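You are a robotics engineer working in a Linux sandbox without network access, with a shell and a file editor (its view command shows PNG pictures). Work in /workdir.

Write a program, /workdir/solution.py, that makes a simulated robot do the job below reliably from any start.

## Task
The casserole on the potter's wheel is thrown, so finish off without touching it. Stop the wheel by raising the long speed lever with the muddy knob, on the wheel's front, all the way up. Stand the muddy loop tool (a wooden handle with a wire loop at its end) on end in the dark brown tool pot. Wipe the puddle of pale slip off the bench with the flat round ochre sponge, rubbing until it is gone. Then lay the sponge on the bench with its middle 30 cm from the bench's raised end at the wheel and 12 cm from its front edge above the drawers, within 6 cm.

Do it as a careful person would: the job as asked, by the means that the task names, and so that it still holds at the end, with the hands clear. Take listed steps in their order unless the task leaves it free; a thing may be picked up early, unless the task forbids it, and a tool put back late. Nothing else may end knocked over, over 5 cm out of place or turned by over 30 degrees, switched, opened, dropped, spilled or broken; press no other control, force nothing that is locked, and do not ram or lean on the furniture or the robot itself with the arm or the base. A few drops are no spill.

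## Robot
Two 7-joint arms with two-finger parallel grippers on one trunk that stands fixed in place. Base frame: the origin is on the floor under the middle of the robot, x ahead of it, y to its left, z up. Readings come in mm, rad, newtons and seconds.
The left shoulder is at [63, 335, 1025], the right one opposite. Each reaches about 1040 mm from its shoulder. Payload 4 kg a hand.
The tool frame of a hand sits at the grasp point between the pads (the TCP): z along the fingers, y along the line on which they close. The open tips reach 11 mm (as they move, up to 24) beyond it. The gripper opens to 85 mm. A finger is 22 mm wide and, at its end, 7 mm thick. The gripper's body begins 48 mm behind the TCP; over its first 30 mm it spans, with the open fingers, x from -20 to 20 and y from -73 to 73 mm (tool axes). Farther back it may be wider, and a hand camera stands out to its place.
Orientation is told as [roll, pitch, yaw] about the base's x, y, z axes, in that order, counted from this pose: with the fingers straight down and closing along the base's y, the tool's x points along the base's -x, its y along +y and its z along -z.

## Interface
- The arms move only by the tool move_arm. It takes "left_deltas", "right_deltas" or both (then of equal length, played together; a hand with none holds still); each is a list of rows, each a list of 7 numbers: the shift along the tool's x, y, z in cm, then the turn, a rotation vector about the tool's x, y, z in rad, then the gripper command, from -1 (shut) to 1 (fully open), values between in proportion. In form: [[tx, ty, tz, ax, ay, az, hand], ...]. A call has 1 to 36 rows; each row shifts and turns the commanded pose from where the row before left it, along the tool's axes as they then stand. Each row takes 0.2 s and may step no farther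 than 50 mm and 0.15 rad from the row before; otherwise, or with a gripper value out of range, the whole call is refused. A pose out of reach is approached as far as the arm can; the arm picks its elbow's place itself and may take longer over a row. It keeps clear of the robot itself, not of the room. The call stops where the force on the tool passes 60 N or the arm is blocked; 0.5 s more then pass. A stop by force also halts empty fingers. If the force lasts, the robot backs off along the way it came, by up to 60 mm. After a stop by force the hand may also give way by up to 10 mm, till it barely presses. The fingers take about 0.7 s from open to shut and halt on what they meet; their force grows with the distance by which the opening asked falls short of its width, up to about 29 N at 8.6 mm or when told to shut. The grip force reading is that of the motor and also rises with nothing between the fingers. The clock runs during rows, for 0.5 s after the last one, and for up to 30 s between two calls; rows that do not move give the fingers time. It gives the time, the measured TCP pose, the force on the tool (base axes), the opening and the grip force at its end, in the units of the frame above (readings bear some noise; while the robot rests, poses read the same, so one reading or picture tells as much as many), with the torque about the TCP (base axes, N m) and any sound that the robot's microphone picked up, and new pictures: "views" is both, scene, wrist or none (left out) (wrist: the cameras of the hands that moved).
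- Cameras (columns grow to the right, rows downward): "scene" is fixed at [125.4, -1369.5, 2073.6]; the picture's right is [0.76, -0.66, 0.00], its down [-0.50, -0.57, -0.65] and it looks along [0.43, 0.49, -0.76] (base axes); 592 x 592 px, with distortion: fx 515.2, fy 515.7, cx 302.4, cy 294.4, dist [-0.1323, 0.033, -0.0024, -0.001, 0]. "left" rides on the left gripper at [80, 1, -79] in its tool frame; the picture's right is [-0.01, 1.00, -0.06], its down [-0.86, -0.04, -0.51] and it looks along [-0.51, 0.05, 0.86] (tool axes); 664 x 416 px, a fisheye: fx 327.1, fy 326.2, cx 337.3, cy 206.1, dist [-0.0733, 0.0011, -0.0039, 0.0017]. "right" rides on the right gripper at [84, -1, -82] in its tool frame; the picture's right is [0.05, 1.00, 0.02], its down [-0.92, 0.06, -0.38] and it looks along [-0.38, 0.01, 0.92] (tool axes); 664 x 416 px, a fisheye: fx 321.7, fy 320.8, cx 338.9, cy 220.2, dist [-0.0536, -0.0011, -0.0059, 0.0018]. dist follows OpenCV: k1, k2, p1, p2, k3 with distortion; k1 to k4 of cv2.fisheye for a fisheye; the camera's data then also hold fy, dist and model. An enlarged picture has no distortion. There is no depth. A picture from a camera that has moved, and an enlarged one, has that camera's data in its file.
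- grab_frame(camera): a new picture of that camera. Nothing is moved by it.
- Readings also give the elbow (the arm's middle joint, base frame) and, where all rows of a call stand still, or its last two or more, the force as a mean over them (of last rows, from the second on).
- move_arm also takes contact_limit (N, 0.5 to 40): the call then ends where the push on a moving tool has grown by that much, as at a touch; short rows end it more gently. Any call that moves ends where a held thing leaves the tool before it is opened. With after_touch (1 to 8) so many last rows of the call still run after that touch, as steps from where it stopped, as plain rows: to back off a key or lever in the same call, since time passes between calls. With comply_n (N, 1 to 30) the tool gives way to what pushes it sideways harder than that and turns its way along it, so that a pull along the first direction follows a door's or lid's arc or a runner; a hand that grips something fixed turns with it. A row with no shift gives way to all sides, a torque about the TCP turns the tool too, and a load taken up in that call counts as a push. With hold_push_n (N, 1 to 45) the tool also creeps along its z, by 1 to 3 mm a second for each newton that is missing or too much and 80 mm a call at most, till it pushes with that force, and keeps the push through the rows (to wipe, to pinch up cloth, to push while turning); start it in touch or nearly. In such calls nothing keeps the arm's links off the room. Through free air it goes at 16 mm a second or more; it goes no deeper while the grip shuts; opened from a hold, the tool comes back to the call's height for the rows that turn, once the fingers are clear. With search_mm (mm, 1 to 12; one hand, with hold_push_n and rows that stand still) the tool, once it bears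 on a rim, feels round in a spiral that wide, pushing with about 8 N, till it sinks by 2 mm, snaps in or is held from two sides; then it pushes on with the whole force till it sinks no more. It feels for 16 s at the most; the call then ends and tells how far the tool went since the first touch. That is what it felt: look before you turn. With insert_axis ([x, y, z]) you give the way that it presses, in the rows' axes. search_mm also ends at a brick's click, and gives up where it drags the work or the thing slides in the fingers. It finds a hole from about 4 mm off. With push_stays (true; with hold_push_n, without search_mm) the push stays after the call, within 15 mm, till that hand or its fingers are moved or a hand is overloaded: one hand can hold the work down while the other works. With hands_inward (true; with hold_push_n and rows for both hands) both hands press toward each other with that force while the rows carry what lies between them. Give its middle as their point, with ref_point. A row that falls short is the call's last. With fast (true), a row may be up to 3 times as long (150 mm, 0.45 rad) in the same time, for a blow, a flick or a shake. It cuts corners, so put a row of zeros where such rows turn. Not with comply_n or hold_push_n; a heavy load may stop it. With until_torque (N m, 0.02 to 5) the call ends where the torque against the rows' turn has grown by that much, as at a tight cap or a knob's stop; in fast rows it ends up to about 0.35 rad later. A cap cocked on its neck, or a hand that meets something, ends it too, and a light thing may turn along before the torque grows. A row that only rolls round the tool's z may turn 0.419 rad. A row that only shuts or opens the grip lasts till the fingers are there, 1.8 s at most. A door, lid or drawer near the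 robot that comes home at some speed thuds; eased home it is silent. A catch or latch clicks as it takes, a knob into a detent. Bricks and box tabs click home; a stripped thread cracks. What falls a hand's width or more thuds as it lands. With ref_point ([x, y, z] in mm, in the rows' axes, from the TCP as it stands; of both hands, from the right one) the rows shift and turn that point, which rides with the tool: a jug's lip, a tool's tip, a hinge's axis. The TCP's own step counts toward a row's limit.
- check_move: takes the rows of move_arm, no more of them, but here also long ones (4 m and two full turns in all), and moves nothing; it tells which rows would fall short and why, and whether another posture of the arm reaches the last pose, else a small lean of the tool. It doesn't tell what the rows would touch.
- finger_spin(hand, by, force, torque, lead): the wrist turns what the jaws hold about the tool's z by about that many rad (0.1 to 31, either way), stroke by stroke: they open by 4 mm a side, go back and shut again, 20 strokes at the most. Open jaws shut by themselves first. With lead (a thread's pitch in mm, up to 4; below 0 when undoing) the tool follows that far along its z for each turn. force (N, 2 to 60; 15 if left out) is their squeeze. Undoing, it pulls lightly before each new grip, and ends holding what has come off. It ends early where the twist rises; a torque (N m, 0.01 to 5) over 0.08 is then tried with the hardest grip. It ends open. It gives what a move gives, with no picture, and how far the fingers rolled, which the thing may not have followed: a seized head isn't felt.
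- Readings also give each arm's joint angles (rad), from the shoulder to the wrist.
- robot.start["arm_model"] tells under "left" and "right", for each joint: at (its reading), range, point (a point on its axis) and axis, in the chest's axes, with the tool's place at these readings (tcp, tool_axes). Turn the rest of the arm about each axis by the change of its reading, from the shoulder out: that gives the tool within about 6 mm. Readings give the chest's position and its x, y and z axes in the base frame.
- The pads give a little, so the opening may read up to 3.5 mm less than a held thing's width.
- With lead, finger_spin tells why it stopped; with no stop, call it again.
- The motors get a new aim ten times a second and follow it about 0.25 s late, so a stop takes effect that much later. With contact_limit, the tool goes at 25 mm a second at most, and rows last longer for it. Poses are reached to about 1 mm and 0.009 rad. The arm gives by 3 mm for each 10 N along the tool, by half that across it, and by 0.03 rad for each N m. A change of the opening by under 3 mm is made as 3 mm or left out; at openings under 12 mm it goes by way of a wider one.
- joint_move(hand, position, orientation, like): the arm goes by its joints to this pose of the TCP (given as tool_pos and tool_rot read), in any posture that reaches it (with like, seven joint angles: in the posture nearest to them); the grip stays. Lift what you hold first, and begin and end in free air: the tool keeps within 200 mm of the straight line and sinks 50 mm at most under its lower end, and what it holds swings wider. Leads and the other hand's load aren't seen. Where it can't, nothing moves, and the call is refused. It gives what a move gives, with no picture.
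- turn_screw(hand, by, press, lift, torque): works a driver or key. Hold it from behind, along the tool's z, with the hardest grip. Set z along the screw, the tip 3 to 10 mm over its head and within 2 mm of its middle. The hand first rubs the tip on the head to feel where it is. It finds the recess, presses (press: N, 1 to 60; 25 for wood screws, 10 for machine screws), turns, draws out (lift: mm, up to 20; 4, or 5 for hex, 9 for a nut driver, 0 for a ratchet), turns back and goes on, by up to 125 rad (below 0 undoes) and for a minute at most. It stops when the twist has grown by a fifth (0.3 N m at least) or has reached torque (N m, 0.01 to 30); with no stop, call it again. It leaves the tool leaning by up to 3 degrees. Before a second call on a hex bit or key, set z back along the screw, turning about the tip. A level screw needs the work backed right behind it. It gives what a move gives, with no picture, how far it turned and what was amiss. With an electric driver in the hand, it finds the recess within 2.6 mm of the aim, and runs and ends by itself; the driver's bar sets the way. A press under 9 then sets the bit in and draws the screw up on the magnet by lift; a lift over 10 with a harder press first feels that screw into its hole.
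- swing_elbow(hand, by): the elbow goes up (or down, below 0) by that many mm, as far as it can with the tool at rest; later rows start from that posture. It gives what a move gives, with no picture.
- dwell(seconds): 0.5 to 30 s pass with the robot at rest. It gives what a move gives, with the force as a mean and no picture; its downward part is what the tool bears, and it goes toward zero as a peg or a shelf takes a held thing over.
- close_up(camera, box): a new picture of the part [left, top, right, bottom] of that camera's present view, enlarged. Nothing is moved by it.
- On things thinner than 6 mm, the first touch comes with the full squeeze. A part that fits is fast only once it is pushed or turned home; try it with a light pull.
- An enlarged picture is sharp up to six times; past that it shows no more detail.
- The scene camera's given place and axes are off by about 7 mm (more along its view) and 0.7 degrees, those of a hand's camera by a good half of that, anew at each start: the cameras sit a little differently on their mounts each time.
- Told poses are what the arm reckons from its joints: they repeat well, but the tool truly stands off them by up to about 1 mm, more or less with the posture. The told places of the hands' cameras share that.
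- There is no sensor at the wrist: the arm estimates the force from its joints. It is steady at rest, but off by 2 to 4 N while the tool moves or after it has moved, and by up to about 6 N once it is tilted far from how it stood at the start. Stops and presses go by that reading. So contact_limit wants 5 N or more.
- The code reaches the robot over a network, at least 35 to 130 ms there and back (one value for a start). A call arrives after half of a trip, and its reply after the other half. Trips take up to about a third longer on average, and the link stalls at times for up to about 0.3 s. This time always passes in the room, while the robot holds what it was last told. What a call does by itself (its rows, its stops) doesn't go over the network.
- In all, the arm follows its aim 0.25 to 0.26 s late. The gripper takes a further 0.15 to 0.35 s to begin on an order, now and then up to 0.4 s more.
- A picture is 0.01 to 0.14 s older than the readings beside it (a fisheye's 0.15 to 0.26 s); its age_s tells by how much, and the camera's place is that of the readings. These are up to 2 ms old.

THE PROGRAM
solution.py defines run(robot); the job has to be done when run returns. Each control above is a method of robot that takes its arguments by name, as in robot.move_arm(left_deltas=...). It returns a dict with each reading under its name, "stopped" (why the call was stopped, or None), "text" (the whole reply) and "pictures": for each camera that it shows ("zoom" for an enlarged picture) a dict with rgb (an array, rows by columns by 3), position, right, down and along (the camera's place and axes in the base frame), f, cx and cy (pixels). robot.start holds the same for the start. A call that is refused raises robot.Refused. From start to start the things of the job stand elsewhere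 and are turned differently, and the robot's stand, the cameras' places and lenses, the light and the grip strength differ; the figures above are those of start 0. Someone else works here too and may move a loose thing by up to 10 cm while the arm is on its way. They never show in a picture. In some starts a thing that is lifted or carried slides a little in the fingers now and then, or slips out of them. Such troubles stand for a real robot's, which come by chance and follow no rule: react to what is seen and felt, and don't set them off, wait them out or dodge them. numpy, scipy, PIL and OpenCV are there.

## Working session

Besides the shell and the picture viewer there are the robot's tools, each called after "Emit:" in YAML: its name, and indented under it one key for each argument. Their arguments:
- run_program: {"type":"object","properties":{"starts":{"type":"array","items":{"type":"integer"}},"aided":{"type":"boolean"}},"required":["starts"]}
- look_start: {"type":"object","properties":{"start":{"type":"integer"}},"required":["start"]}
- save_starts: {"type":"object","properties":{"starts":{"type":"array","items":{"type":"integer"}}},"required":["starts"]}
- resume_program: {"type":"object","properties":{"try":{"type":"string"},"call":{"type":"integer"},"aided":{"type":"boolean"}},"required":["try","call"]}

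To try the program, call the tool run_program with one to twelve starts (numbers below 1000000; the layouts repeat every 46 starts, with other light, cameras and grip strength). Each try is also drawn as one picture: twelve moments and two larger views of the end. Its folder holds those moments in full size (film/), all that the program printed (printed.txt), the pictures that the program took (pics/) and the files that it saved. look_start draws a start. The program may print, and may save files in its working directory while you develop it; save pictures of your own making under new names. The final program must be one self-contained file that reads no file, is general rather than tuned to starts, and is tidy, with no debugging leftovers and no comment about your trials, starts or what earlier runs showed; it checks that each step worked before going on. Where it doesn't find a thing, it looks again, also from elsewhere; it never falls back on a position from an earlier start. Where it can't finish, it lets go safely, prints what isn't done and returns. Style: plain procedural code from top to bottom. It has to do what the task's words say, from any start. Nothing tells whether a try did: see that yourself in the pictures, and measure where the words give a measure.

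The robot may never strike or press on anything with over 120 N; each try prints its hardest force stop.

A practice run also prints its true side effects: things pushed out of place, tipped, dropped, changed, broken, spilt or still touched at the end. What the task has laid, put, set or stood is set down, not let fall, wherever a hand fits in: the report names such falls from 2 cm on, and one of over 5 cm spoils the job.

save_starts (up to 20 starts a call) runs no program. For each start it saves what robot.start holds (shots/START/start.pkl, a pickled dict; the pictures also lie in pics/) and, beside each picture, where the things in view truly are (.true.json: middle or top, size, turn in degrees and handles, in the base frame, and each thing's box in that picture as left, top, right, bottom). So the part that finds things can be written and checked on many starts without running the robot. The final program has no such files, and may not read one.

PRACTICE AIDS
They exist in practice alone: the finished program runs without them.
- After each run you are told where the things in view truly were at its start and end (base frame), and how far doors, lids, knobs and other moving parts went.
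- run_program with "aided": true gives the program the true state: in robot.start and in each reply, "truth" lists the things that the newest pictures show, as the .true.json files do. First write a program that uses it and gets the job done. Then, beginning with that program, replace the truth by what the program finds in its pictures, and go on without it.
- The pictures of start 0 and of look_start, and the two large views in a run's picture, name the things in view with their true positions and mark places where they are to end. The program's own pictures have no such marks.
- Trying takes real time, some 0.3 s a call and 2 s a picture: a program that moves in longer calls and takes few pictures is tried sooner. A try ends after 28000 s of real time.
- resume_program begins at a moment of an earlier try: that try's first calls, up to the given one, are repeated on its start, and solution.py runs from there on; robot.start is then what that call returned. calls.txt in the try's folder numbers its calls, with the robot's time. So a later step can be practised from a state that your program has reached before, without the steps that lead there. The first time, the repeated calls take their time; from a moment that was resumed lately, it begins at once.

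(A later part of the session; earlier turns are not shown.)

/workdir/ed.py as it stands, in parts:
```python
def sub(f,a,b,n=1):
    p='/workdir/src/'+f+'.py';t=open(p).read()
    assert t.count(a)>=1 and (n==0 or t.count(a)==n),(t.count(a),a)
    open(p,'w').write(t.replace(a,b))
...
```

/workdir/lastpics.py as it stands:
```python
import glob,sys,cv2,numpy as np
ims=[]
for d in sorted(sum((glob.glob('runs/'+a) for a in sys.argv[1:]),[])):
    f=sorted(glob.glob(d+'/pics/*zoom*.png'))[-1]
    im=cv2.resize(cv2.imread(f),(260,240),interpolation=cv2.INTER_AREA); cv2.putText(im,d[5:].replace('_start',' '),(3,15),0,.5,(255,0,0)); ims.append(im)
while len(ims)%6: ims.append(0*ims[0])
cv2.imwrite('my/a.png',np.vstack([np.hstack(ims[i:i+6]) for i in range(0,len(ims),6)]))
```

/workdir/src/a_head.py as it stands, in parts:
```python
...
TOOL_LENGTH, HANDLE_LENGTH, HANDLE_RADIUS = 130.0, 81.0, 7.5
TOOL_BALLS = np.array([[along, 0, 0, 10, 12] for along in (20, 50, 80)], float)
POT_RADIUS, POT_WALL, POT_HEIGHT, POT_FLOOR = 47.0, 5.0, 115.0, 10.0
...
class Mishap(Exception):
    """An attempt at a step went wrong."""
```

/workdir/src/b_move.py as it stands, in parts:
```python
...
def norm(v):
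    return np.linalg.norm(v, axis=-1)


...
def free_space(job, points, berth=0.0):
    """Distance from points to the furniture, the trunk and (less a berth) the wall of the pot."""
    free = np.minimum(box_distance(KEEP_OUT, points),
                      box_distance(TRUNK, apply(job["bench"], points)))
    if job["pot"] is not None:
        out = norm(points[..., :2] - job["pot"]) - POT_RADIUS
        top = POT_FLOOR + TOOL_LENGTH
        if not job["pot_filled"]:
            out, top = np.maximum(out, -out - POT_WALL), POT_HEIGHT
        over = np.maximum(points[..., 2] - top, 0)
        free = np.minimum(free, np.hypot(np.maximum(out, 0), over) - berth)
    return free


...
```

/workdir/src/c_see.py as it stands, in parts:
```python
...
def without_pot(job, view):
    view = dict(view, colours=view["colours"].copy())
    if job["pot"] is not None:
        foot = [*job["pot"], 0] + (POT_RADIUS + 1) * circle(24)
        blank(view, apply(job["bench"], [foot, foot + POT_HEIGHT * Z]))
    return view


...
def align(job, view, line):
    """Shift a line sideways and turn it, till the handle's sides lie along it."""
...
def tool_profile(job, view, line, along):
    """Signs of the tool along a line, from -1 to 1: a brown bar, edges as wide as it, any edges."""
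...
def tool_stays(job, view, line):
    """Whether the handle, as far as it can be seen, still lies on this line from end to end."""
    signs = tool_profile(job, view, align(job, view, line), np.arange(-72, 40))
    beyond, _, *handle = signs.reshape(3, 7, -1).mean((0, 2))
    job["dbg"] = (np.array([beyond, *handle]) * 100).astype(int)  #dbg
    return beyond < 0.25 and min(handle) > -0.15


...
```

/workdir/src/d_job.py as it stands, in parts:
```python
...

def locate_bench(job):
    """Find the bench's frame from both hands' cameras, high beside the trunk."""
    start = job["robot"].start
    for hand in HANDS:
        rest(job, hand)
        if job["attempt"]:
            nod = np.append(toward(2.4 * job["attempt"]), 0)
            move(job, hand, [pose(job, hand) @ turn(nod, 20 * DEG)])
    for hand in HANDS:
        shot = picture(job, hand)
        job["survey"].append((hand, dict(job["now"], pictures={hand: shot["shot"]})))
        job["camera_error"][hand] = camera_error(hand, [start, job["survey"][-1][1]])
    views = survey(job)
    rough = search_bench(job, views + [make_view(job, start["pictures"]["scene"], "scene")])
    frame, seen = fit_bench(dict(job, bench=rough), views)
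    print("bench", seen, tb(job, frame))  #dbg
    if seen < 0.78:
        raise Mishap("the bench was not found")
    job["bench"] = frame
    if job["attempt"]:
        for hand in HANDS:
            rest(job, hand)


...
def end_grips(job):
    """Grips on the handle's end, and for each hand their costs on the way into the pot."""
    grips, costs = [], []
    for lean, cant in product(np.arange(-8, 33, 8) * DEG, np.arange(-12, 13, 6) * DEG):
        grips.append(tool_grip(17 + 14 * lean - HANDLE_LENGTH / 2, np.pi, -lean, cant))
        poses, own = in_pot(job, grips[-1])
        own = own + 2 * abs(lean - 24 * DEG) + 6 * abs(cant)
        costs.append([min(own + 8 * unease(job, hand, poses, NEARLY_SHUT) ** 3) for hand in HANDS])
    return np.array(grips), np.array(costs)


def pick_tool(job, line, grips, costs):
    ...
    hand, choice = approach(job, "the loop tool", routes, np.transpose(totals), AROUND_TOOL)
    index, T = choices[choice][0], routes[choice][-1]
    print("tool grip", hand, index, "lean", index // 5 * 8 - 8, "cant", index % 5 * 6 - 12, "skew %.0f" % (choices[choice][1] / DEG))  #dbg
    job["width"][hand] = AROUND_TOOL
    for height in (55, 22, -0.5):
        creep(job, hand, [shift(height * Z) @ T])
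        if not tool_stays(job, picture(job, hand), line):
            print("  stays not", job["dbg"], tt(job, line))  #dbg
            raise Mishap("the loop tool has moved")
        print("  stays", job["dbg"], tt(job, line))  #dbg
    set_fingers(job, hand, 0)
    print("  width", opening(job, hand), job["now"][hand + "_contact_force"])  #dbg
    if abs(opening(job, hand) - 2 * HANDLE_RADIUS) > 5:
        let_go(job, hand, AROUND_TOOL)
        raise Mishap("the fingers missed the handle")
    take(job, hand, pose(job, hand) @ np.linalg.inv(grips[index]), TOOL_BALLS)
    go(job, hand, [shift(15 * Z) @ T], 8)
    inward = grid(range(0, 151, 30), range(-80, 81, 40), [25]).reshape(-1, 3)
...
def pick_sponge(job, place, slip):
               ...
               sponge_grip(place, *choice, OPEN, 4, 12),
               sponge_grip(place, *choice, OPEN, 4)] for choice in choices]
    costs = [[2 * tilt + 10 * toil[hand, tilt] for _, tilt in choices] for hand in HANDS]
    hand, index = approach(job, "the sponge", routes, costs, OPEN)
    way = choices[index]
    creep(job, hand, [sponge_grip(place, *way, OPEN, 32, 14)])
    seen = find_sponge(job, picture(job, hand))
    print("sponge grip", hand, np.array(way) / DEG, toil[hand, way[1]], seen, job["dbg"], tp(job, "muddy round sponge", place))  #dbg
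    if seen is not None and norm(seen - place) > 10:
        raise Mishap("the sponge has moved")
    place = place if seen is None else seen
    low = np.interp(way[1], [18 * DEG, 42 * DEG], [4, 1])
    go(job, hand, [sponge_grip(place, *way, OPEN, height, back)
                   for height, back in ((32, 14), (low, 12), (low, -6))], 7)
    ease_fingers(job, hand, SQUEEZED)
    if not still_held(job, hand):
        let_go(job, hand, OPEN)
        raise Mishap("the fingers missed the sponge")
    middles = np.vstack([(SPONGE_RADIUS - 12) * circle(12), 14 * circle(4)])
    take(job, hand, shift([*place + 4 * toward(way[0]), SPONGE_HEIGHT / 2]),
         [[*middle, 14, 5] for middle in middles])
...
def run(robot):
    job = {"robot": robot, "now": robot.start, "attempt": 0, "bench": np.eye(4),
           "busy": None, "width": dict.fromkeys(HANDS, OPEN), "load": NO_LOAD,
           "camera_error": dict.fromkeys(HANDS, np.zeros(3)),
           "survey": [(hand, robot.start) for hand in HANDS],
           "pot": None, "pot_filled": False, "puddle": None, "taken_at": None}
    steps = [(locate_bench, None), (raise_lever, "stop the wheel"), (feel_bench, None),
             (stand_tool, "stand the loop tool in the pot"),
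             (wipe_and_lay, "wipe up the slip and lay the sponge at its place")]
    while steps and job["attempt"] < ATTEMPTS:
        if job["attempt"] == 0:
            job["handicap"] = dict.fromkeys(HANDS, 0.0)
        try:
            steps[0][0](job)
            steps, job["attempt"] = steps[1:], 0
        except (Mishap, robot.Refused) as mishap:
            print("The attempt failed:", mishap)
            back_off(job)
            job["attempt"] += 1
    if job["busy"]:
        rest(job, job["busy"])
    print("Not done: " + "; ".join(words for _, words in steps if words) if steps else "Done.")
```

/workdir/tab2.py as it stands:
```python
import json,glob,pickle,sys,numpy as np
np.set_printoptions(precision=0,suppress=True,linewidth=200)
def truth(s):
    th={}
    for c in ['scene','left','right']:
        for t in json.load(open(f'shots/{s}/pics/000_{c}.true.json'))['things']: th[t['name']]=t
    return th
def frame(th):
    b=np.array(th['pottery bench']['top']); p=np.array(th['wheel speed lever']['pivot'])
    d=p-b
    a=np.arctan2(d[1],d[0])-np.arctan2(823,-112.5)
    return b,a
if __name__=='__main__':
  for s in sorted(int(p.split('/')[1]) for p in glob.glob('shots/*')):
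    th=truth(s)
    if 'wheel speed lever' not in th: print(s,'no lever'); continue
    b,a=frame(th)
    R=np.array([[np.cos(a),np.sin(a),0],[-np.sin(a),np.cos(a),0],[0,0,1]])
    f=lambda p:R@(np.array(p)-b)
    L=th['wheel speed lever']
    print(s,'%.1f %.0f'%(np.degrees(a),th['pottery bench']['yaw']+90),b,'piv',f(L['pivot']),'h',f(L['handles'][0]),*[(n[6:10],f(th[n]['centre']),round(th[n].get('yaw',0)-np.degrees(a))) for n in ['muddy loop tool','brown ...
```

```bash
cd /workdir && ls runs/029_start45 runs/029_start45/pics | head -100; cat runs/029_start45/calls.txt | cut -c1-160 | sed -n 1,90p; python lastpics.py '029*'
python - <<'P'
import numpy as np
d={34:((694,-629),-86,(439,-261)),35:((764,-950),-92,(548,-557)),36:((580,-624),-90,(357,-242)),37:((740,-859),-93,(526,-467)),38:((828,-789),-84,(558,-438)),39:((177,-1131),-138,(304,-704)),40:((1256,-301),-41,(797,-220)),41:((323,-1039),-131,(399,-598)),42:((381,-1048),-131,(458,-592)),43:((220,-1083),-135,(327,-650)),44:((650,-760),-93,(443,-365))}
for k,(t,a,s) in d.items():
    a=np.radians(a+90);R=np.array([[np.cos(a),-np.sin(a)],[np.sin(a),np.cos(a)]])
    print(k,np.linalg.norm(np.array(t)+R@[-230,380]-s).round())
P
```

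```text
runs/029_start45:
calls.txt
film
film.png
pics
printed.txt
solution.py

runs/029_start45/pics:
000_left.json
000_left.png
000_right.json
000_right.png
000_scene.json
000_scene.png
006_left.json
006_left.png
008_right.json
008_right.png
013_left.json
013_left.png
017_left.json
017_left.png
026_left.json
026_left.png
033_right.json
033_right.png
034_zoom.json
034_zoom.png
054_right.json
054_right.png
055_zoom.json
055_zoom.png
059_right.json
059_right.png
060_zoom.json
060_zoom.png
063_right.json
063_right.png
064_zoom.json
064_zoom.png
065_zoom.json
065_zoom.png
070_right.json
070_right.png
076_right.json
076_right.png
077_zoom.json
077_zoom.png
081_right.json
081_right.png
082_zoom.json
082_zoom.png
085_right.json
085_right.png
086_zoom.json
086_zoom.png
087_zoom.json
087_zoom.png
092_right.json
092_right.png
098_right.json
098_right.png
099_zoom.json
099_zoom.png
103_right.json
103_right.png
104_zoom.json
104_zoom.png
107_right.json
107_right.png
108_zoom.json
108_zoom.png
109_zoom.json
109_zoom.png
114_right.json
114_right.png
119_right.json
119_right.png
120_zoom.json
120_zoom.png
124_right.json
124_right.png
125_zoom.json
125_zoom.png
128_right.json
128_right.png
129_zoom.json
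129_zoom.png
130_zoom.json
130_zoom.png
135_right.json
135_right.png
141_right.json
141_right.png
142_zoom.json
142_zoom.png
145_right.json
145_right.png
146_zoom.json
1 5.6 s joint_move
2 19.3 s joint_move
3 20.4 s dwell
4 20.4 s grab_frame
5 22.2 s dwell
6 22.3 s grab_frame
7 32.2 s joint_move
8 33.6 s move_arm
9 34.7 s dwell
10 34.8 s grab_frame
11 37.0 s move_arm
12 38.1 s dwell
13 38.2 s grab_frame
14 41.0 s move_arm
15 43.8 s move_arm
16 46.9 s move_arm
17 48.2 s move_arm
18 49.8 s move_arm
19 50.9 s dwell
20 50.9 s grab_frame
21 53.2 s move_arm
22 54.8 s move_arm
23 59.3 s joint_move
24 61.1 s move_arm
25 62.2 s dwell
26 62.3 s grab_frame
27 63.2 s close_up
28 65.5 s move_arm
29 71.2 s move_arm
30 76.3 s move_arm
31 77.1 s move_arm
32 78.6 s move_arm
33 81.6 s move_arm
34 88.1 s move_arm
35 93.3 s move_arm
36 94.1 s move_arm
37 95.5 s move_arm
38 98.9 s move_arm
39 100.0 s dwell
40 100.1 s grab_frame
41 100.3 s close_up
42 103.1 s move_arm
43 104.2 s dwell
44 104.3 s grab_frame
45 104.9 s close_up
46 106.7 s move_arm
47 107.8 s dwell
48 107.9 s grab_frame
49 108.5 s close_up
50 108.7 s close_up
51 112.4 s move_arm
52 116.0 s move_arm
53 117.1 s dwell
54 117.2 s grab_frame
55 119.0 s move_arm
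56 120.6 s move_arm
57 123.2 s move_arm
58 124.3 s dwell
59 124.4 s grab_frame
60 124.7 s close_up
61 127.4 s move_arm
62 128.5 s dwell
63 128.6 s grab_frame
64 129.2 s close_up
65 131.2 s move_arm
66 132.3 s dwell
67 132.4 s grab_frame
68 133.0 s close_up
69 133.2 s close_up
70 136.7 s move_arm
71 140.5 s move_arm
72 141.6 s dwell
73 141.7 s grab_frame
74 143.7 s move_arm
75 145.2 s move_arm
76 147.9 s move_arm
77 148.9 s dwell
78 149.0 s grab_frame
79 149.3 s close_up
80 152.2 s move_arm
81 153.3 s dwell
82 153.3 s grab_frame
83 153.8 s close_up
84 155.6 s move_arm
85 156.7 s dwell
86 156.8 s grab_frame
87 157.3 s close_up
88 157.4 s close_up
89 161.1 s move_arm
90 164.7 s move_arm
34 5.0
35 5.0
36 7.0
37 4.0
38 3.0
39 2.0
40 22.0
41 3.0
42 18.0
43 2.0
44 4.0
```

View /workdir/runs/029_start45/film.png

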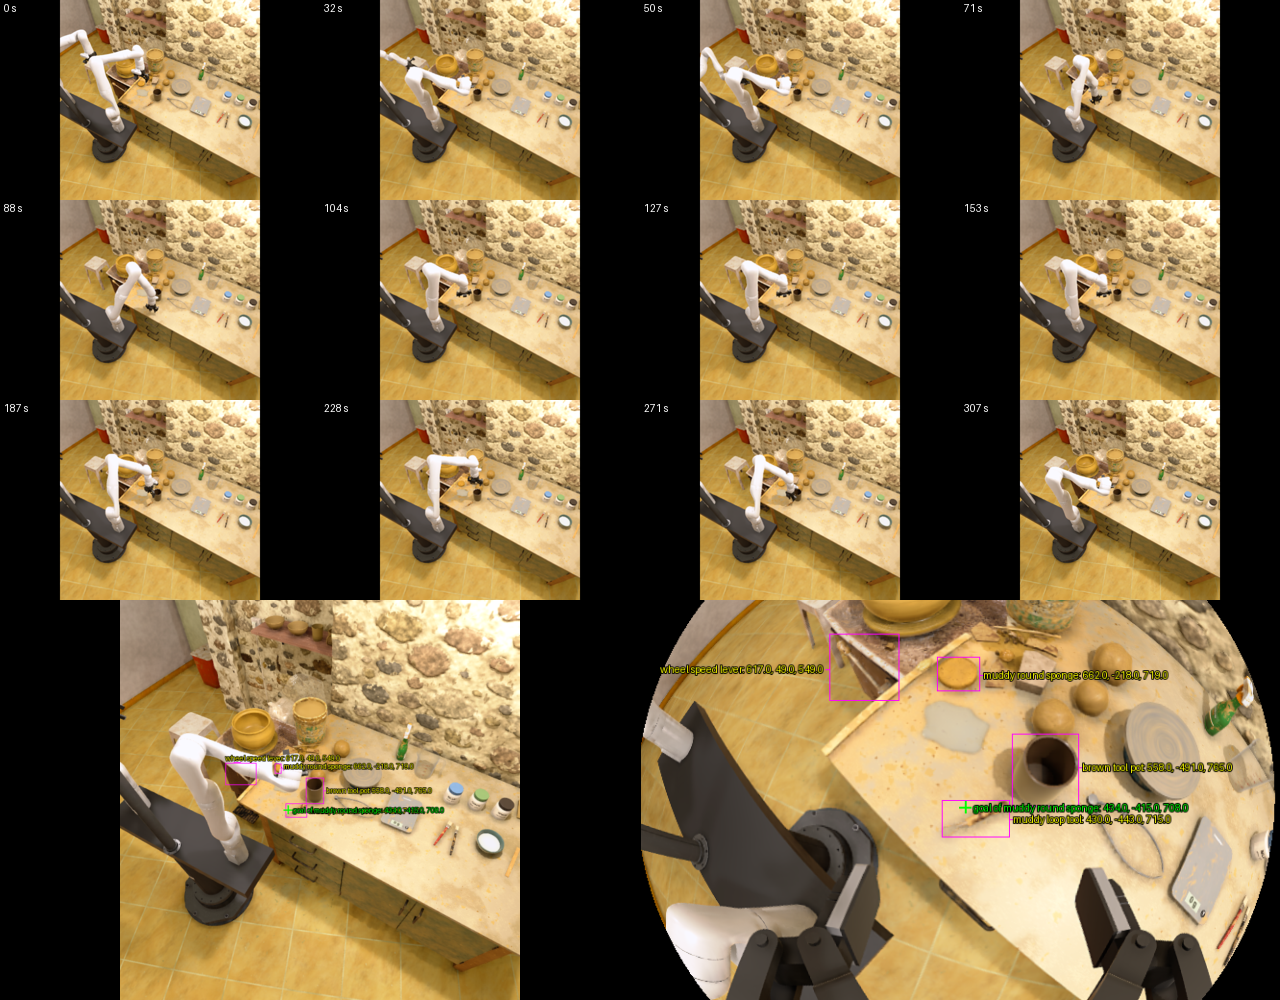

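```bash
cd /workdir && cp my/a.png my/last029.png && python - <<'P'
import cv2,numpy as np
d='runs/029_start45/pics/'
ims=[cv2.imread(d+f) for f in ['063_right.png','064_zoom.png','070_right.png','135_right.png']]
ims=[cv2.resize(i,(int(i.shape[1]*520/i.shape[0]),520)) for i in ims]
W=max(i.shape[1] for i in ims)
ims=[np.pad(i,((0,0),(0,W-i.shape[1]),(0,0))) for i in ims]
cv2.imwrite('my/b.png',np.vstack([np.hstack(ims[:2]),np.hstack(ims[2:])]))
P
cat src/z_debug.py; ls my | head -50; head -50 t21.py
```

```text
# ---- development logging
_T = {}
def _local(job, p): return apply(np.linalg.inv(job["bench"]), p)
def _aided(f):
    def g(*a):
        try: return f(*a)
        except KeyError: return ""
    return g
@_aided
def tb(job, frame):
    b = np.array(_T["pottery bench"]["top"]); d = np.array(_T["wheel speed lever"]["pivot"]) - b
    D = np.linalg.inv(shift(b) @ turn(Z, np.arctan2(d[1], d[0]) - np.arctan2(823, -112.5)) @ shift([-350, 680, 0])) @ frame
    return "ERR %s" % np.array([*D[:3, 3], np.arctan2(D[1, 0], D[0, 0]) / DEG])
@_aided
def tl(job, pivot): return "ERR %s now %s" % (pivot - _local(job, _T["wheel speed lever"]["pivot"]), _T["wheel speed lever"]["now"])
@_aided
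def tp(job, name, p): return "ERR %s" % (p - _local(job, _T[name]["centre"])[:2])
@_aided
def tt(job, line):
    t = _T["muddy loop tool"]
    return "ERR %s %.1f" % (apply(np.linalg.inv(lying(line)), _local(job, t["centre"])) - 24.5 * X, (t["yaw"] - (np.arctan2(job["bench"][1, 0], job["bench"][0, 0]) + line[2]) / DEG + 180) % 360 - 180)
@_aided
def th(job, hand, grip):
    t = _T["muddy loop tool"]
    return "HELD %s tilt %s" % (apply(grip @ np.linalg.inv(pose(job, hand)), _local(job, t["centre"])) - 24.5 * X, t["tilt"])
@_aided
def ts(job, hand):
    t = _T["muddy round sponge"]
    return "SPG %s tilt %s f %s" % (apply(np.linalg.inv(pose(job, hand)), _local(job, t["centre"])), t.get("tilt"), job["now"][hand + "_gripper_force"])
_run = run
def run(robot):
    import pickle, sys, time
    np.set_printoptions(precision=1, suppress=True, linewidth=200)
    log = []
    def keep(name, kw, r):
        _T.update({t["name"]: t for t in r.get("truth", [])})
        r2 = {k: v for k, v in r.items() if k != "pictures"}
        r2["pictures"] = {c: {**p, "rgb": cv2.imencode(".png", p["rgb"])[1]} for c, p in r["pictures"].items()}
        f, names, bench, jb = sys._getframe(2), [], None, {}
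        while f:
            names.append(f.f_code.co_name)
            if bench is None and "job" in f.f_locals: bench = f.f_locals["job"]["bench"].copy(); jb = {k: (v.copy() if hasattr(v, "copy") else v) for k, v in f.f_locals["job"].items() if k in ("load", "busy", "pot", "camera_error")}
            f = f.f_back
        log.append({"call": name, "kw": kw, "reply": r2, "stack": names, "bench": bench, "job": jb})
    class Spy:
        start, Refused = robot.start, robot.Refused
        def __getattr__(self, name):
            def call(**kw):
                try:
                    r = getattr(robot, name)(**kw)
                except robot.Refused as e:
                    print("   REFUSED", name, e); log.append({"call": name, "kw": kw, "reply": {"pictures": {}}, "stack": [], "bench": None}); raise
                keep(name, kw, r)
                odd = [l for l in r["text"].split("\n") if not l.startswith(("left_", "right_", "chest", "time_s", "left joints", "right joints", "stops so", "taken")) and "of its own" not in l]
                if odd: print("   #%d t=%s %s" % (len(log) - 1, r.get("time_s"), name), " | ".join(odd)[:230])
                return r
            return call
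    keep("start", {}, robot.start)
    t = time.process_time()
    try:
        _run(Spy())
    finally:
        pickle.dump(log, open("log.pkl", "wb"))
        print("cpu %.1f calls %d sim %s" % (time.process_time() - t, len(log), [e["reply"]["time_s"] for e in log if "time_s" in e["reply"]][-1]))


_run2 = run
def run(robot):
    import contextlib, io
    text = io.StringIO()
    try:
        with contextlib.redirect_stdout(text):
            _run2(robot)
    finally:
        open("out.txt", "w").write(text.getvalue())
        print("\n".join(l for l in text.getvalue().split("\n") if l.startswith(("Not", "Done", "The "))))
F.npy
a.png
b.png
c_see_016.py
cal_0.pkl
cal_1.pkl
cal_10.pkl
cal_104.pkl
cal_107.pkl
cal_109.pkl
cal_11.pkl
cal_112.pkl
cal_12.pkl
cal_122.pkl
cal_13.pkl
cal_14.pkl
cal_143.pkl
cal_15.pkl
cal_158.pkl
cal_16.pkl
cal_160.pkl
cal_166.pkl
cal_17.pkl
cal_18.pkl
cal_19.pkl
cal_193.pkl
cal_2.pkl
cal_20.pkl
cal_21.pkl
cal_22.pkl
cal_23.pkl
cal_24.pkl
cal_25.pkl
cal_26.pkl
cal_27.pkl
cal_28.pkl
cal_29.pkl
cal_3.pkl
cal_30.pkl
cal_31.pkl
cal_32.pkl
cal_33.pkl
cal_4.pkl
cal_46.pkl
cal_48.pkl
cal_5.pkl
cal_50.pkl
cal_51.pkl
cal_55.pkl
cal_56.pkl
from pt import *
run='026_start69'
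V=list(shots(run,'locate_bench',call='grab_frame')); job=V[0][0]; views=[v[1] for v in V]
r=search_bench(job,views); print(err(r,job['bench'])); f,s=fit_bench(dict(job,bench=r),views); print(err(f,job['bench']),s)
print(find_lever(job,views,LEVER_MOUNT,15))
for job,view,tr,e in shots(run,'find_tool',call='close_up'):
    print(tool_ends(job,view,align(job,view,np.array([*true_tool(job,tr)[0]+40*toward(true_tool(job,tr)[1]),true_tool(job,tr)[1]]))))
for job,view,tr,e in shots(run,'look_into_pot',call='grab_frame'):
    job['pot']=find_pot(job,view); print(job['pot'],pot_holds_tool(job,view),find_sponge(job,view),len(find_puddle(job,view)))
```

View /workdir/my/b.png

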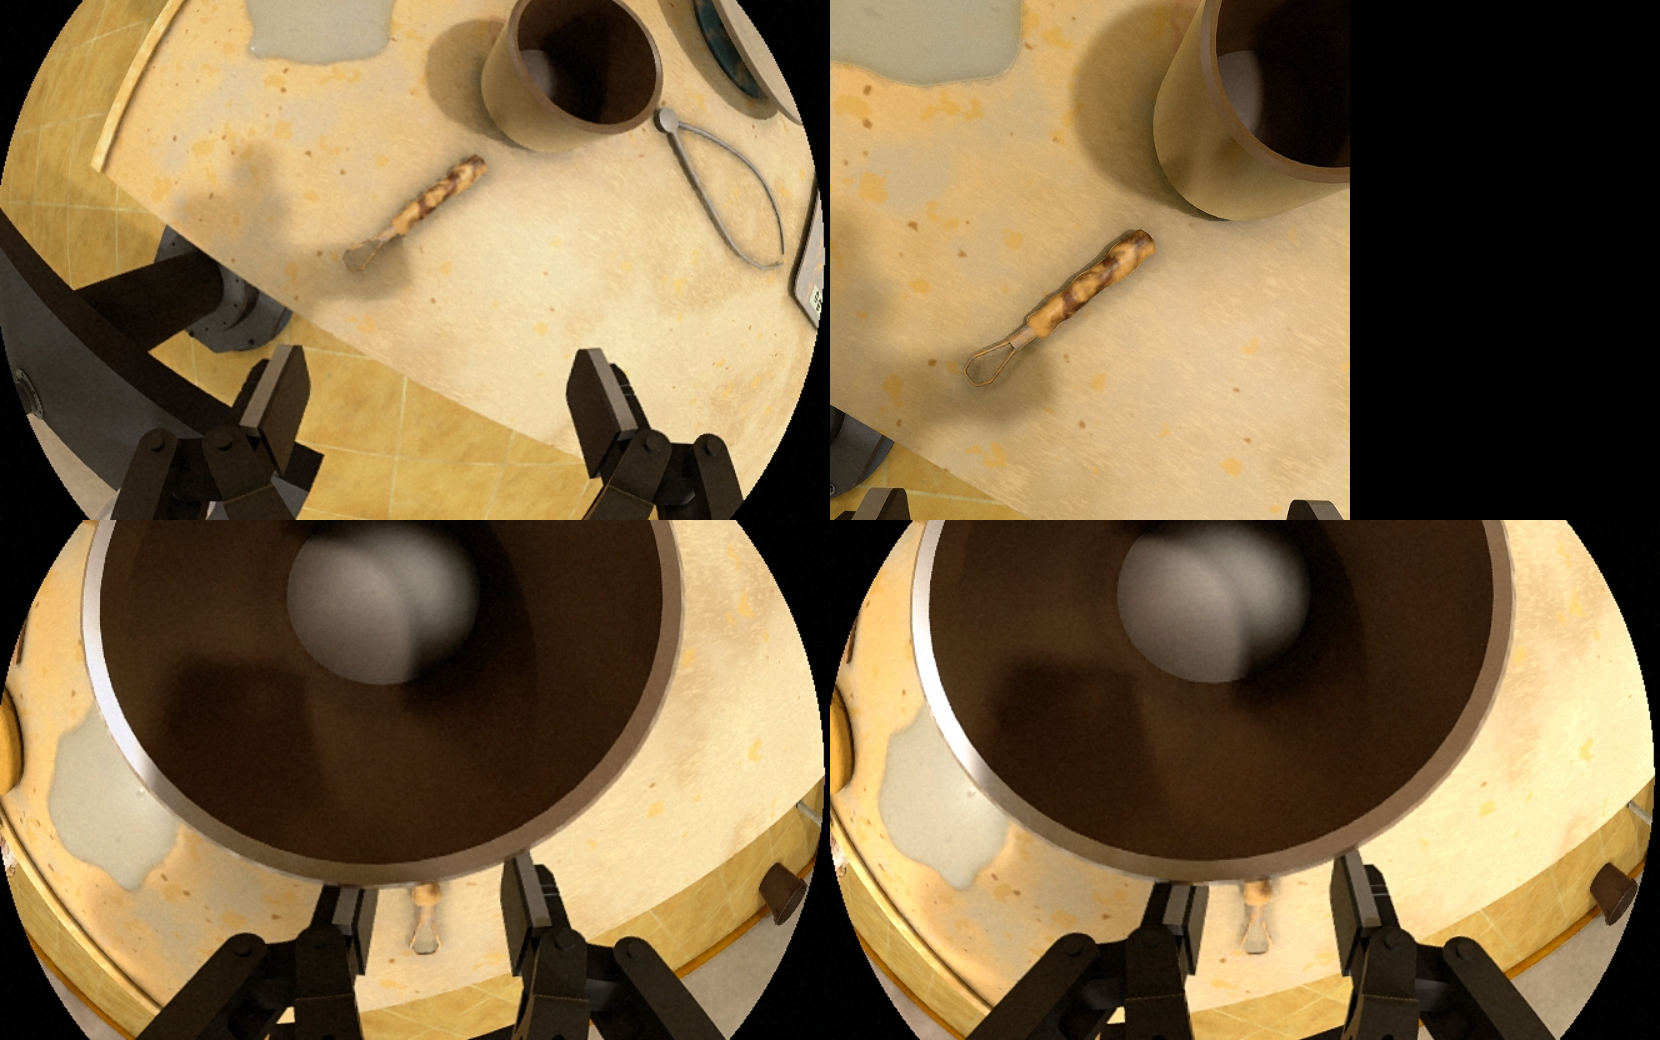

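View /workdir/my/last029.png

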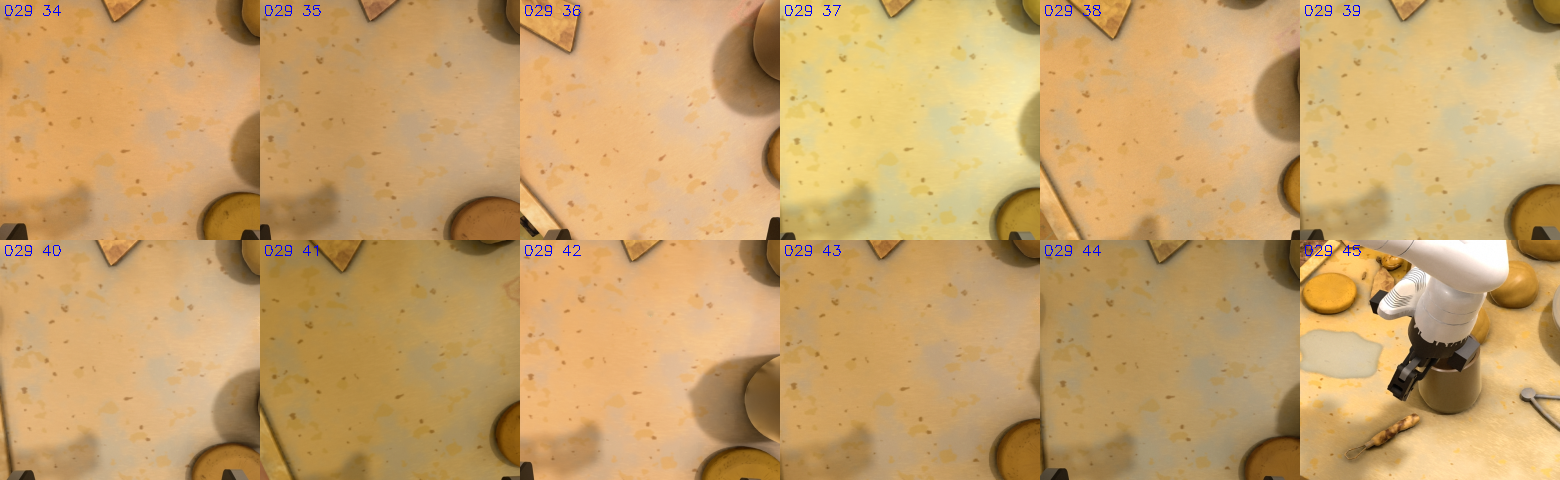

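```bash
cd /workdir && sed -n 1,26p runs/029_start39/calls.txt | tr '\n' ';'; echo; ls runs/029_start39/pics | grep png | head -12 | tr '\n' ' '; python - <<'P'
import cv2,numpy as np,glob
d='runs/029_start39/pics/'
fs=sorted(glob.glob(d+'*.png'))[5:8]
print(fs)
ims=[cv2.imread(f) for f in fs]
cv2.imwrite('my/b.png',np.hstack(ims))
P
grep -h "lever after" runs/02[6-8]*/out.txt | awk '{print $NF}' | sort | uniq -c; cat mock.py
```

```text
1 5.7 s joint_move;2 19.1 s joint_move;3 20.2 s dwell;4 20.3 s grab_frame;5 22.0 s dwell;6 22.1 s grab_frame;7 29.3 s move_arm;8 30.4 s move_arm;9 31.5 s dwell;10 31.6 s grab_frame;11 33.9 s move_arm;12 35.0 s dwell;13 35.1 s grab_frame;14 37.7 s move_arm;15 39.9 s move_arm;16 44.0 s move_arm;17 45.8 s move_arm;18 47.6 s move_arm;19 48.6 s dwell;20 48.7 s grab_frame;21 51.1 s move_arm;22 55.2 s move_arm;23 56.2 s dwell;24 56.3 s grab_frame;25 57.1 s close_up;26 60.0 s move_arm;
000_left.png 000_right.png 000_scene.png 006_left.png 008_right.png 013_right.png 017_right.png 025_right.png 031_right.png 032_zoom.png 049_right.png 050_zoom.png ['runs/029_start39/pics/013_right.png', 'runs/029_start39/pics/017_right.png', 'runs/029_start39/pics/025_right.png']
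     36 0.0
"""usage: mock.py [-v] spec...   spec = start[:standstart[:toolyaw[:dx,dy]]]"""
import sys,pickle,numpy as np,time,io,contextlib,types
from tab2 import truth
from scipy.spatial.transform import Rotation as Rot
S=types.ModuleType('S')
for p in ('a_head','b_move','c_see','d_job'): exec(compile(open(f'/workdir/src/{p}.py').read(),p,'exec'),S.__dict__)
for f in 'tb tl tp tt th ts'.split(): setattr(S,f,lambda *a:'')
np.set_printoptions(precision=0,suppress=True,linewidth=200)
inv=np.linalg.inv
def true_bench(T):
    b=np.array(T['pottery bench']['top']); d=np.array(T['wheel speed lever']['pivot'])-b
    return S.shift(b)@S.turn(S.Z,np.arctan2(d[1],d[0])-np.arctan2(823,-112.5))@S.shift([-350,680,0])
class Mock:
    class Refused(Exception): pass
    def __init__(s,spec):
        a=spec.split(':'); n=int(a[0])
        s.start=pickle.load(open(f'shots/{n}/start.pkl','rb')); th=truth(n); B=true_bench(th); loc=lambda p:S.apply(inv(B),p)
        t=th['muddy loop tool']; yaw=t['yaw']*S.DEG-np.arctan2(B[1,0],B[0,0]); c=loc(t['centre'])[:2]
        if len(a)>2 and a[2]: yaw=float(a[2])*S.DEG
        if len(a)>3: c=c+eval(a[3])
        s.tool=S.lying(np.array([*(c-24.5*S.toward(yaw)),yaw])); s.pot=loc(th['brown tool pot']['centre'])[:2]
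        s.sponge=S.shift(loc(th['muddy round sponge']['centre'])); s.pivot=loc(th['wheel speed lever']['pivot']); s.angle=12.3*S.DEG
        g=S.grid(np.arange(150,300),np.arange(-260,-80)).reshape(-1,2); s.slip=g[(np.abs((g-[228,-168])/[54,76])**2.5).sum(1)<1]
        s.B=true_bench(truth(int(a[1]))) if len(a)>1 and a[1] else B; s.held=None
        s.j={'robot':s,'now':s.start,'bench':np.eye(4)};s.q={h:np.array([s.start[h+'_joint angles']]) for h in S.HANDS};s.w={h:85 for h in S.HANDS};s.t=0;s.sw=[]
        S.picture=lambda job,c:{'camera':c,'shot':None}; S.make_view=lambda *a:{'camera':'scene'}; S.close_up=lambda job,v,*a:v
        S.camera_error=lambda *a:np.zeros(3); S.search_bench=lambda *a:s.B; S.fit_bench=lambda *a:(s.B,1.0)
        S.find_lever=lambda *a:(s.pivot,s.angle); S.find_pot=lambda *a,**k:s.pot; S.find_sponge=lambda *a:s.sponge[:2,3]
        S.find_tool=lambda *a:None if s.tool[2,0]<-.5 else np.array([*s.tool[:2,3],np.arctan2(s.tool[1,0],s.tool[0,0])])
        S.tool_stays=lambda *a:True; S.pot_holds_tool=lambda *a:s.tool[2,0]<-.5; S.find_puddle=lambda *a:s.slip
        def find_slip(*a):
            m=np.zeros(S.BENCH_CELLS.shape[:2],bool); m[tuple((s.slip-S.BENCH_CELLS[0,0,:2]).astype(int).T)]=True; return m
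        def sample(job,view,p):
            c=np.full(p.shape,150.0); q=S.apply(inv(s.tool),p)
            c[(S.norm(p[...,:2]-s.pot)<60)|((abs(q[...,1])<9)&(abs(q[...,0]-24)<65))]=[90,60,30]; return c
        S.find_slip=find_slip; S.sample=sample
    def r(s,stopped=None):
        r=dict(s.start,stopped=stopped)
        for h in S.HANDS:
            T=S.arm_chain(s.j,h,s.q[h])[0][0]
            r[h+'_tool_pos']=list(T[:3,3]);r[h+'_tool_rot']=list(Rot.from_matrix(T[:3,:3]@S.FINGERS_DOWN).as_euler('xyz'));r[h+'_joint angles']=list(s.q[h][0])
            r[h+'_gripper_width']=max(15,s.w[h]) if s.held else s.w[h]; r[h+'_gripper_force']=4.0*bool(s.held)
        return r
    def dwell(s,**k): return s.r()
    def joint_move(s,hand,position,orientation,like):
        d=np.abs(s.q[hand]-like).max();s.t+=3.2*d+.5;s.q[hand]=np.array([like]);s.carry(hand);return s.r()
    def carry(s,h):
        T=inv(s.B)@S.arm_chain(s.j,h,s.q[h])[0][0]
        if s.held: setattr(s,s.held[0],T@s.held[1])
        return T
    def move_arm(s,**k):
        h=[h for h in S.HANDS if h+'_deltas' in k][0]
        T=S.arm_chain(s.j,h,s.q[h])[0][0];lo,hi=np.transpose(s.start['arm_model'][h]['range']); s.t+=.5
        for row in k[h+'_deltas']:
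            assert np.linalg.norm(row[:3])<=5 and np.linalg.norm(row[3:6])<=.15 and abs(row[6])<=1
            D=S.shift(np.array(row[:3])*10);D[:3,:3]=Rot.from_rotvec(row[3:6]).as_matrix();T=T@D
            s.q[h]=S.solve(s.j,h,s.q[h],T[None],3);w=s.w[h]=(row[6]+1)*42.5;s.t+=.2
            if (s.q[h]<lo).any() or (s.q[h]>hi).any(): s.sw.append('LIMIT')
            L=s.carry(h)
            if s.held and w>s.held[2]: s.held=None
            elif not s.held and w<5 and S.norm(L[:3,3]-s.tool[:3,3])<50: s.held=('tool',inv(L)@S.shift(L[:3,3])@S.turn(S.Z,(np.arctan2(-L[0,1],L[1,1])-np.arctan2(s.tool[1,0],s.tool[0,0])+np.pi/2)%np.pi-np.pi/2)@S.shift(-L[:3,3])@s.tool,16)
            elif not s.held and abs(w-50)<1 and S.norm(L[:3,3]-s.sponge[:3,3])<50: s.held=('sponge',inv(L)@s.sponge,60)
            if s.held and s.held[0]=='sponge' and S.lowest_tip(L,w)<3: s.slip=s.slip[S.norm(s.slip-s.sponge[:2,3])>30]
            if 'contact_limit' in k:
                if L[1,3]>50: s.angle=S.LEVER_UP
                elif not s.held and k['contact_limit']<9 and S.lowest_tip(L,w)<0.7: return s.r('touch')
        return s.r('touch' if 'contact_limit' in k and L[1,3]>50 else None)
_run=S.run
if __name__=='__main__':
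  v='-v' in sys.argv
  for n in [a for a in sys.argv[1:] if a!='-v']:
    m=Mock(n);t=time.time();o=io.StringIO()
    S.ATTEMPTS=4
    lb=S.__dict__.setdefault('_lb',S.locate_bench)
    S.locate_bench=lambda job:(job.update(dbg=''),lb(job))
    with contextlib.redirect_stdout(o): S.run(m)
    L=o.getvalue().split('\n')
    if v: print(o.getvalue())
    bad=[l[20:] for l in L if l.startswith('The att')]
    hi=['%s %s'%(l.split()[2 if l.split()[1]=='the' else 3][:6],l.split()[-1]) for l in L if l.startswith('   approach') and float(l.split()[-1])>4]
    print(n,'DONE' if 'Done.' in L else 'FAILED',*set(m.sw),*['%dx %s;'%(bad.count(b),b) for b in dict.fromkeys(bad)],*hi,flush=True)
```

View /workdir/my/b.png

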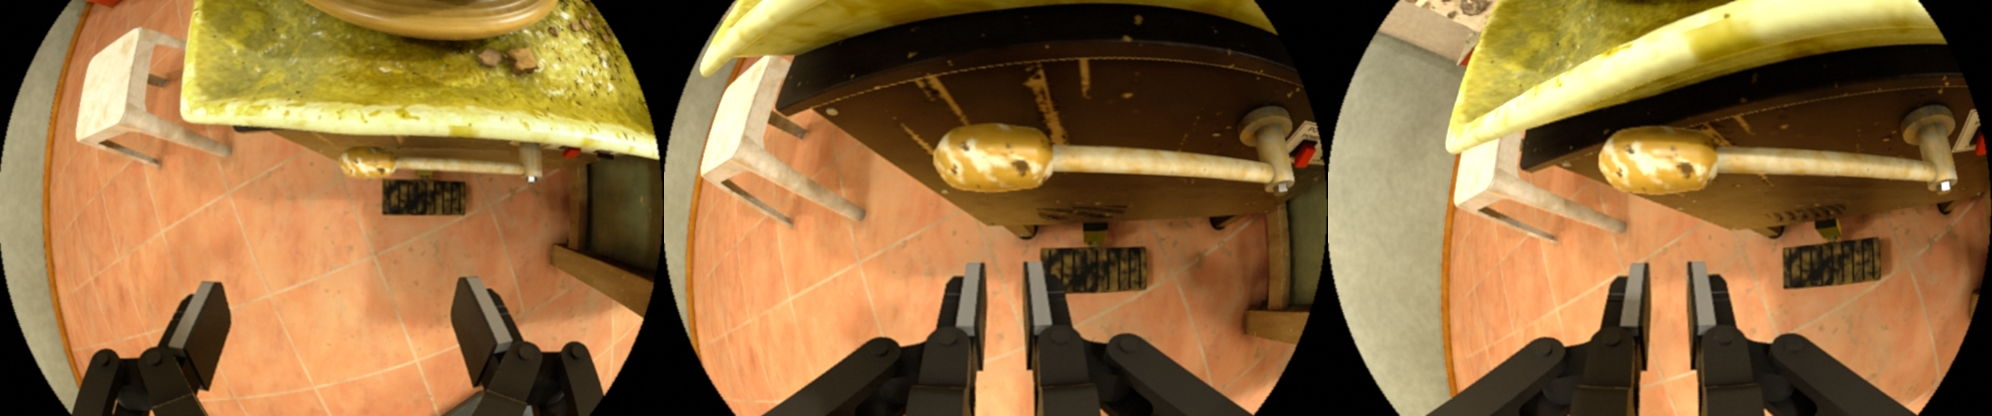

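View /workdir/runs/029_start37/film.png

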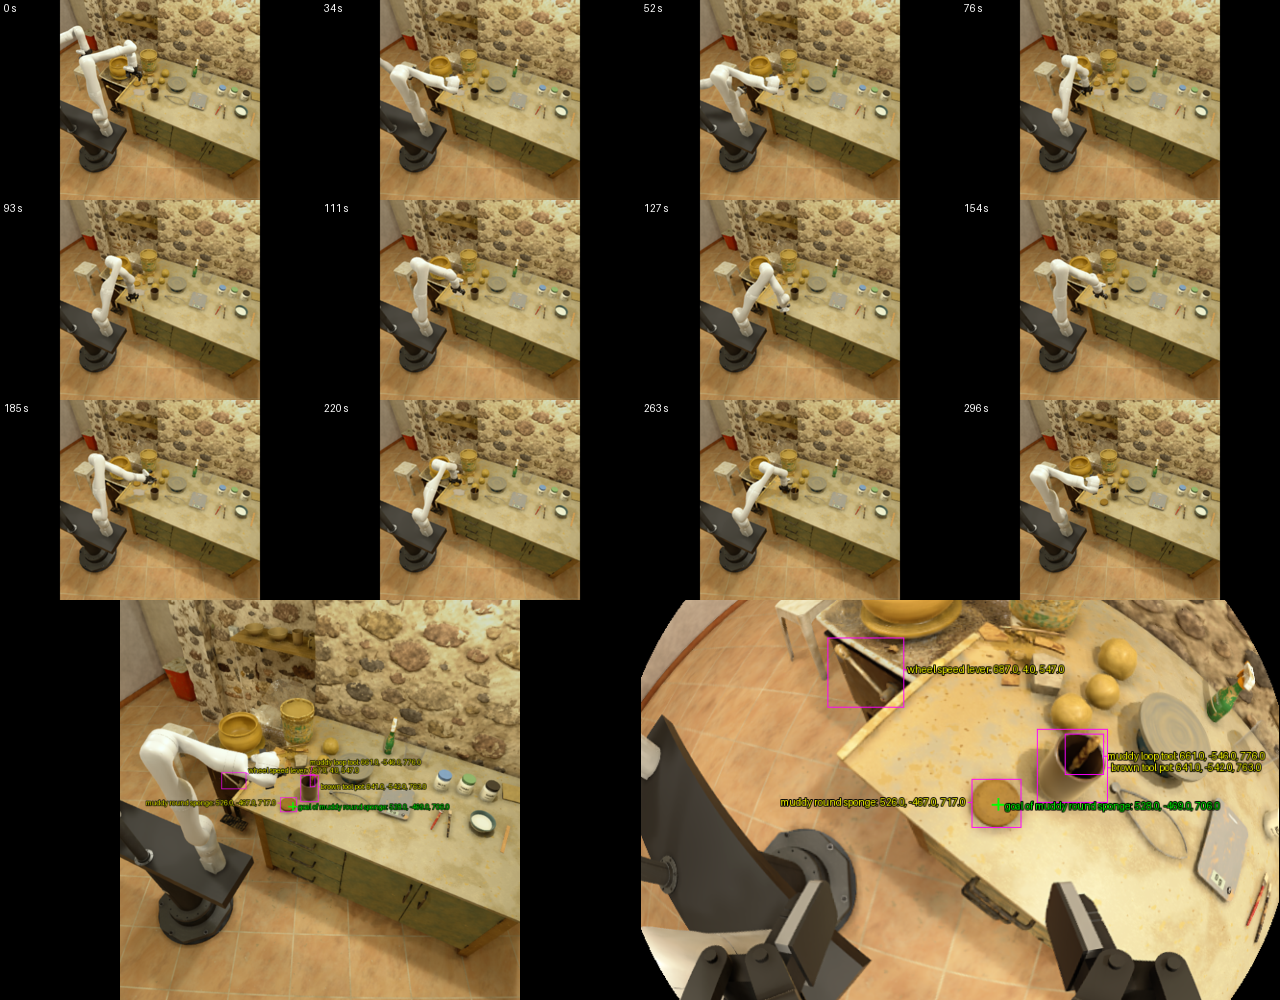

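```bash
cd /workdir && cat ed.py && cp -r src my/src_029 && python - <<'P'
from ed import *
sub('b_move','''    """Distance from points to the furniture, the trunk and (less a berth) the wall of the pot."""
''','''    """Distance from points to the furniture, the trunk and (less a berth) the pot.

    The inside of the pot is free only for a hand that brings the tool.
    """
''')
sub('b_move','''        top = POT_FLOOR + TOOL_LENGTH
        if not job["pot_filled"]:
            out, top = np.maximum(out, -out - POT_WALL), POT_HEIGHT
''','''        if len(job["load"]) and not job["pot_filled"]:
            out = np.maximum(out, -out - POT_WALL)
        top = POT_FLOOR + TOOL_LENGTH if job["pot_filled"] else POT_HEIGHT
''')
sub('d_job','''    grips, costs = [], []
    for lean, cant in''','''    job, grips, costs = dict(job, load=TOOL_BALLS), [], []
    for lean, cant in''')
sub('c_see','''    signs = tool_profile(job, view, align(job, view, line), np.arange(-72, 40))
''','''    view = without_pot(job, view)
    signs = tool_profile(job, view, align(job, view, line), np.arange(-72, 40))
''')
sub('d_job','''def locate_bench(job):''','''def seems_moved(job, what, place):
    """End the attempt, unless the thing was missed at this place before and then found there."""
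    before, job["missed_at"][what] = job["missed_at"].get(what), place[:2]
    if before is None or norm(place[:2] - before) > 5:
        raise Mishap(what + " has moved")


def locate_bench(job):''')
sub('d_job','''            raise Mishap("the loop tool has moved")
''','''            seems_moved(job, "the loop tool", line)
''')
sub('d_job','''    if seen is not None and norm(seen - place) > 10:
        raise Mishap("the sponge has moved")
    place = place if seen is None else seen
''','''    if seen is not None and norm(seen - place) > 10:
        seems_moved(job, "the sponge", place)
    elif seen is not None:
        place = seen
''')
sub('d_job','''"puddle": None, "taken_at": None}''','''"puddle": None, "taken_at": None, "missed_at": {}}''')
P
grep -n "has moved" src/d_job.py; cat mockall.sh; cat my/uniq.txt; ls shots | sort -n | tr '\n' ' '; nproc
```

```text
def sub(f,a,b,n=1):
    p='/workdir/src/'+f+'.py';t=open(p).read()
    assert t.count(a)>=1 and (n==0 or t.count(a)==n),(t.count(a),a)
    open(p,'w').write(t.replace(a,b))
def between(f,a,b,new):
    p='/workdir/src/'+f+'.py';t=open(p).read()
    i=t.index(a);j=t.index(b,i+1) if b else len(t)
    open(p,'w').write(t[:i]+new+t[j:])
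55:        raise Mishap(what + " has moved")
367:        raise Mishap("the pot has moved")
401:        raise Mishap("the pot has moved")
# mockall.sh specs...
echo "$@" | tr ' ' '\n' | OMP_NUM_THREADS=1 OPENBLAS_NUM_THREADS=1 xargs -P 2 -n 4 python mock.py > my/mock.txt 2>&1
grep -v "DONE$" my/mock.txt | cut -c1-200; echo "clean: $(grep -c 'DONE$' my/mock.txt) of $#"
0 46 92 1 2 3 4 5 51 97 143 6 52 98 7 8 9 55 10 11 12 58 13 59 14 15 107 16 17 63 109 18 19 20 112 158 21 22 160 23 69 24 25 26 72 27 73 28 166 29 30 76 122 31 77 123 32 330 1 2 3 4 5 6 7 8 9 10 11 12 13 14 15 16 17 18 19 20 21 22 23 24 25 26 27 28 29 30 31 32 33 46 47 48 49 50 51 52 53 54 55 56 57 58 59 60 61 62 63 64 65 66 67 68 69 70 71 72 73 74 75 76 77 78 79 92 93 94 95 96 97 98 99 100 101 102 103 104 105 106 107 108 109 110 111 112 113 114 115 116 117 118 119 120 121 122 123 124 125 138 139 140 141 142 143 144 145 146 147 148 149 150 151 152 153 154 155 156 157 158 159 160 161 162 163 164 165 166 167 168 169 170 171 184 185 186 189 190 193 196 197 200 201 202 230 231 232 239 248 276 277 278 285 322 331 368 2
```

Emit:
save_starts:
  starts: [34,35,36,37,38,39,40,41,42,43,44,45,91,137,183,86,132,85,82,88]

```text
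shots/34: start.pkl, pics/000_scene.true.json, pics/000_right.true.json, pics/000_left.true.json
shots/35: start.pkl, pics/000_scene.true.json, pics/000_right.true.json, pics/000_left.true.json
shots/36: start.pkl, pics/000_scene.true.json, pics/000_right.true.json, pics/000_left.true.json
shots/37: start.pkl, pics/000_scene.true.json, pics/000_right.true.json, pics/000_left.true.json
shots/38: start.pkl, pics/000_scene.true.json, pics/000_right.true.json, pics/000_left.true.json
shots/39: start.pkl, pics/000_scene.true.json, pics/000_right.true.json, pics/000_left.true.json
shots/40: start.pkl, pics/000_scene.true.json, pics/000_right.true.json, pics/000_left.true.json
shots/41: start.pkl, pics/000_scene.true.json, pics/000_right.true.json, pics/000_left.true.json
shots/42: start.pkl, pics/000_scene.true.json, pics/000_right.true.json, pics/000_left.true.json
shots/43: start.pkl, pics/000_scene.true.json, pics/000_right.true.json, pics/000_left.true.json
shots/44: start.pkl, pics/000_scene.true.json, pics/000_right.true.json, pics/000_left.true.json
shots/45: start.pkl, pics/000_scene.true.json, pics/000_right.true.json, pics/000_left.true.json
shots/91: start.pkl, pics/000_scene.true.json, pics/000_right.true.json, pics/000_left.true.json
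shots/137: start.pkl, pics/000_scene.true.json, pics/000_right.true.json, pics/000_left.true.json
shots/183: start.pkl, pics/000_scene.true.json, pics/000_right.true.json, pics/000_left.true.json
shots/86: start.pkl, pics/000_scene.true.json, pics/000_right.true.json, pics/000_left.true.json
shots/132: start.pkl, pics/000_scene.true.json, pics/000_right.true.json, pics/000_left.true.json
shots/85: start.pkl, pics/000_scene.true.json, pics/000_right.true.json, pics/000_left.true.json
shots/82: start.pkl, pics/000_scene.true.json, pics/000_right.true.json, pics/000_left.true.json
shots/88: start.pkl, pics/000_scene.true.json, pics/000_right.true.json, pics/000_left.true.json
```

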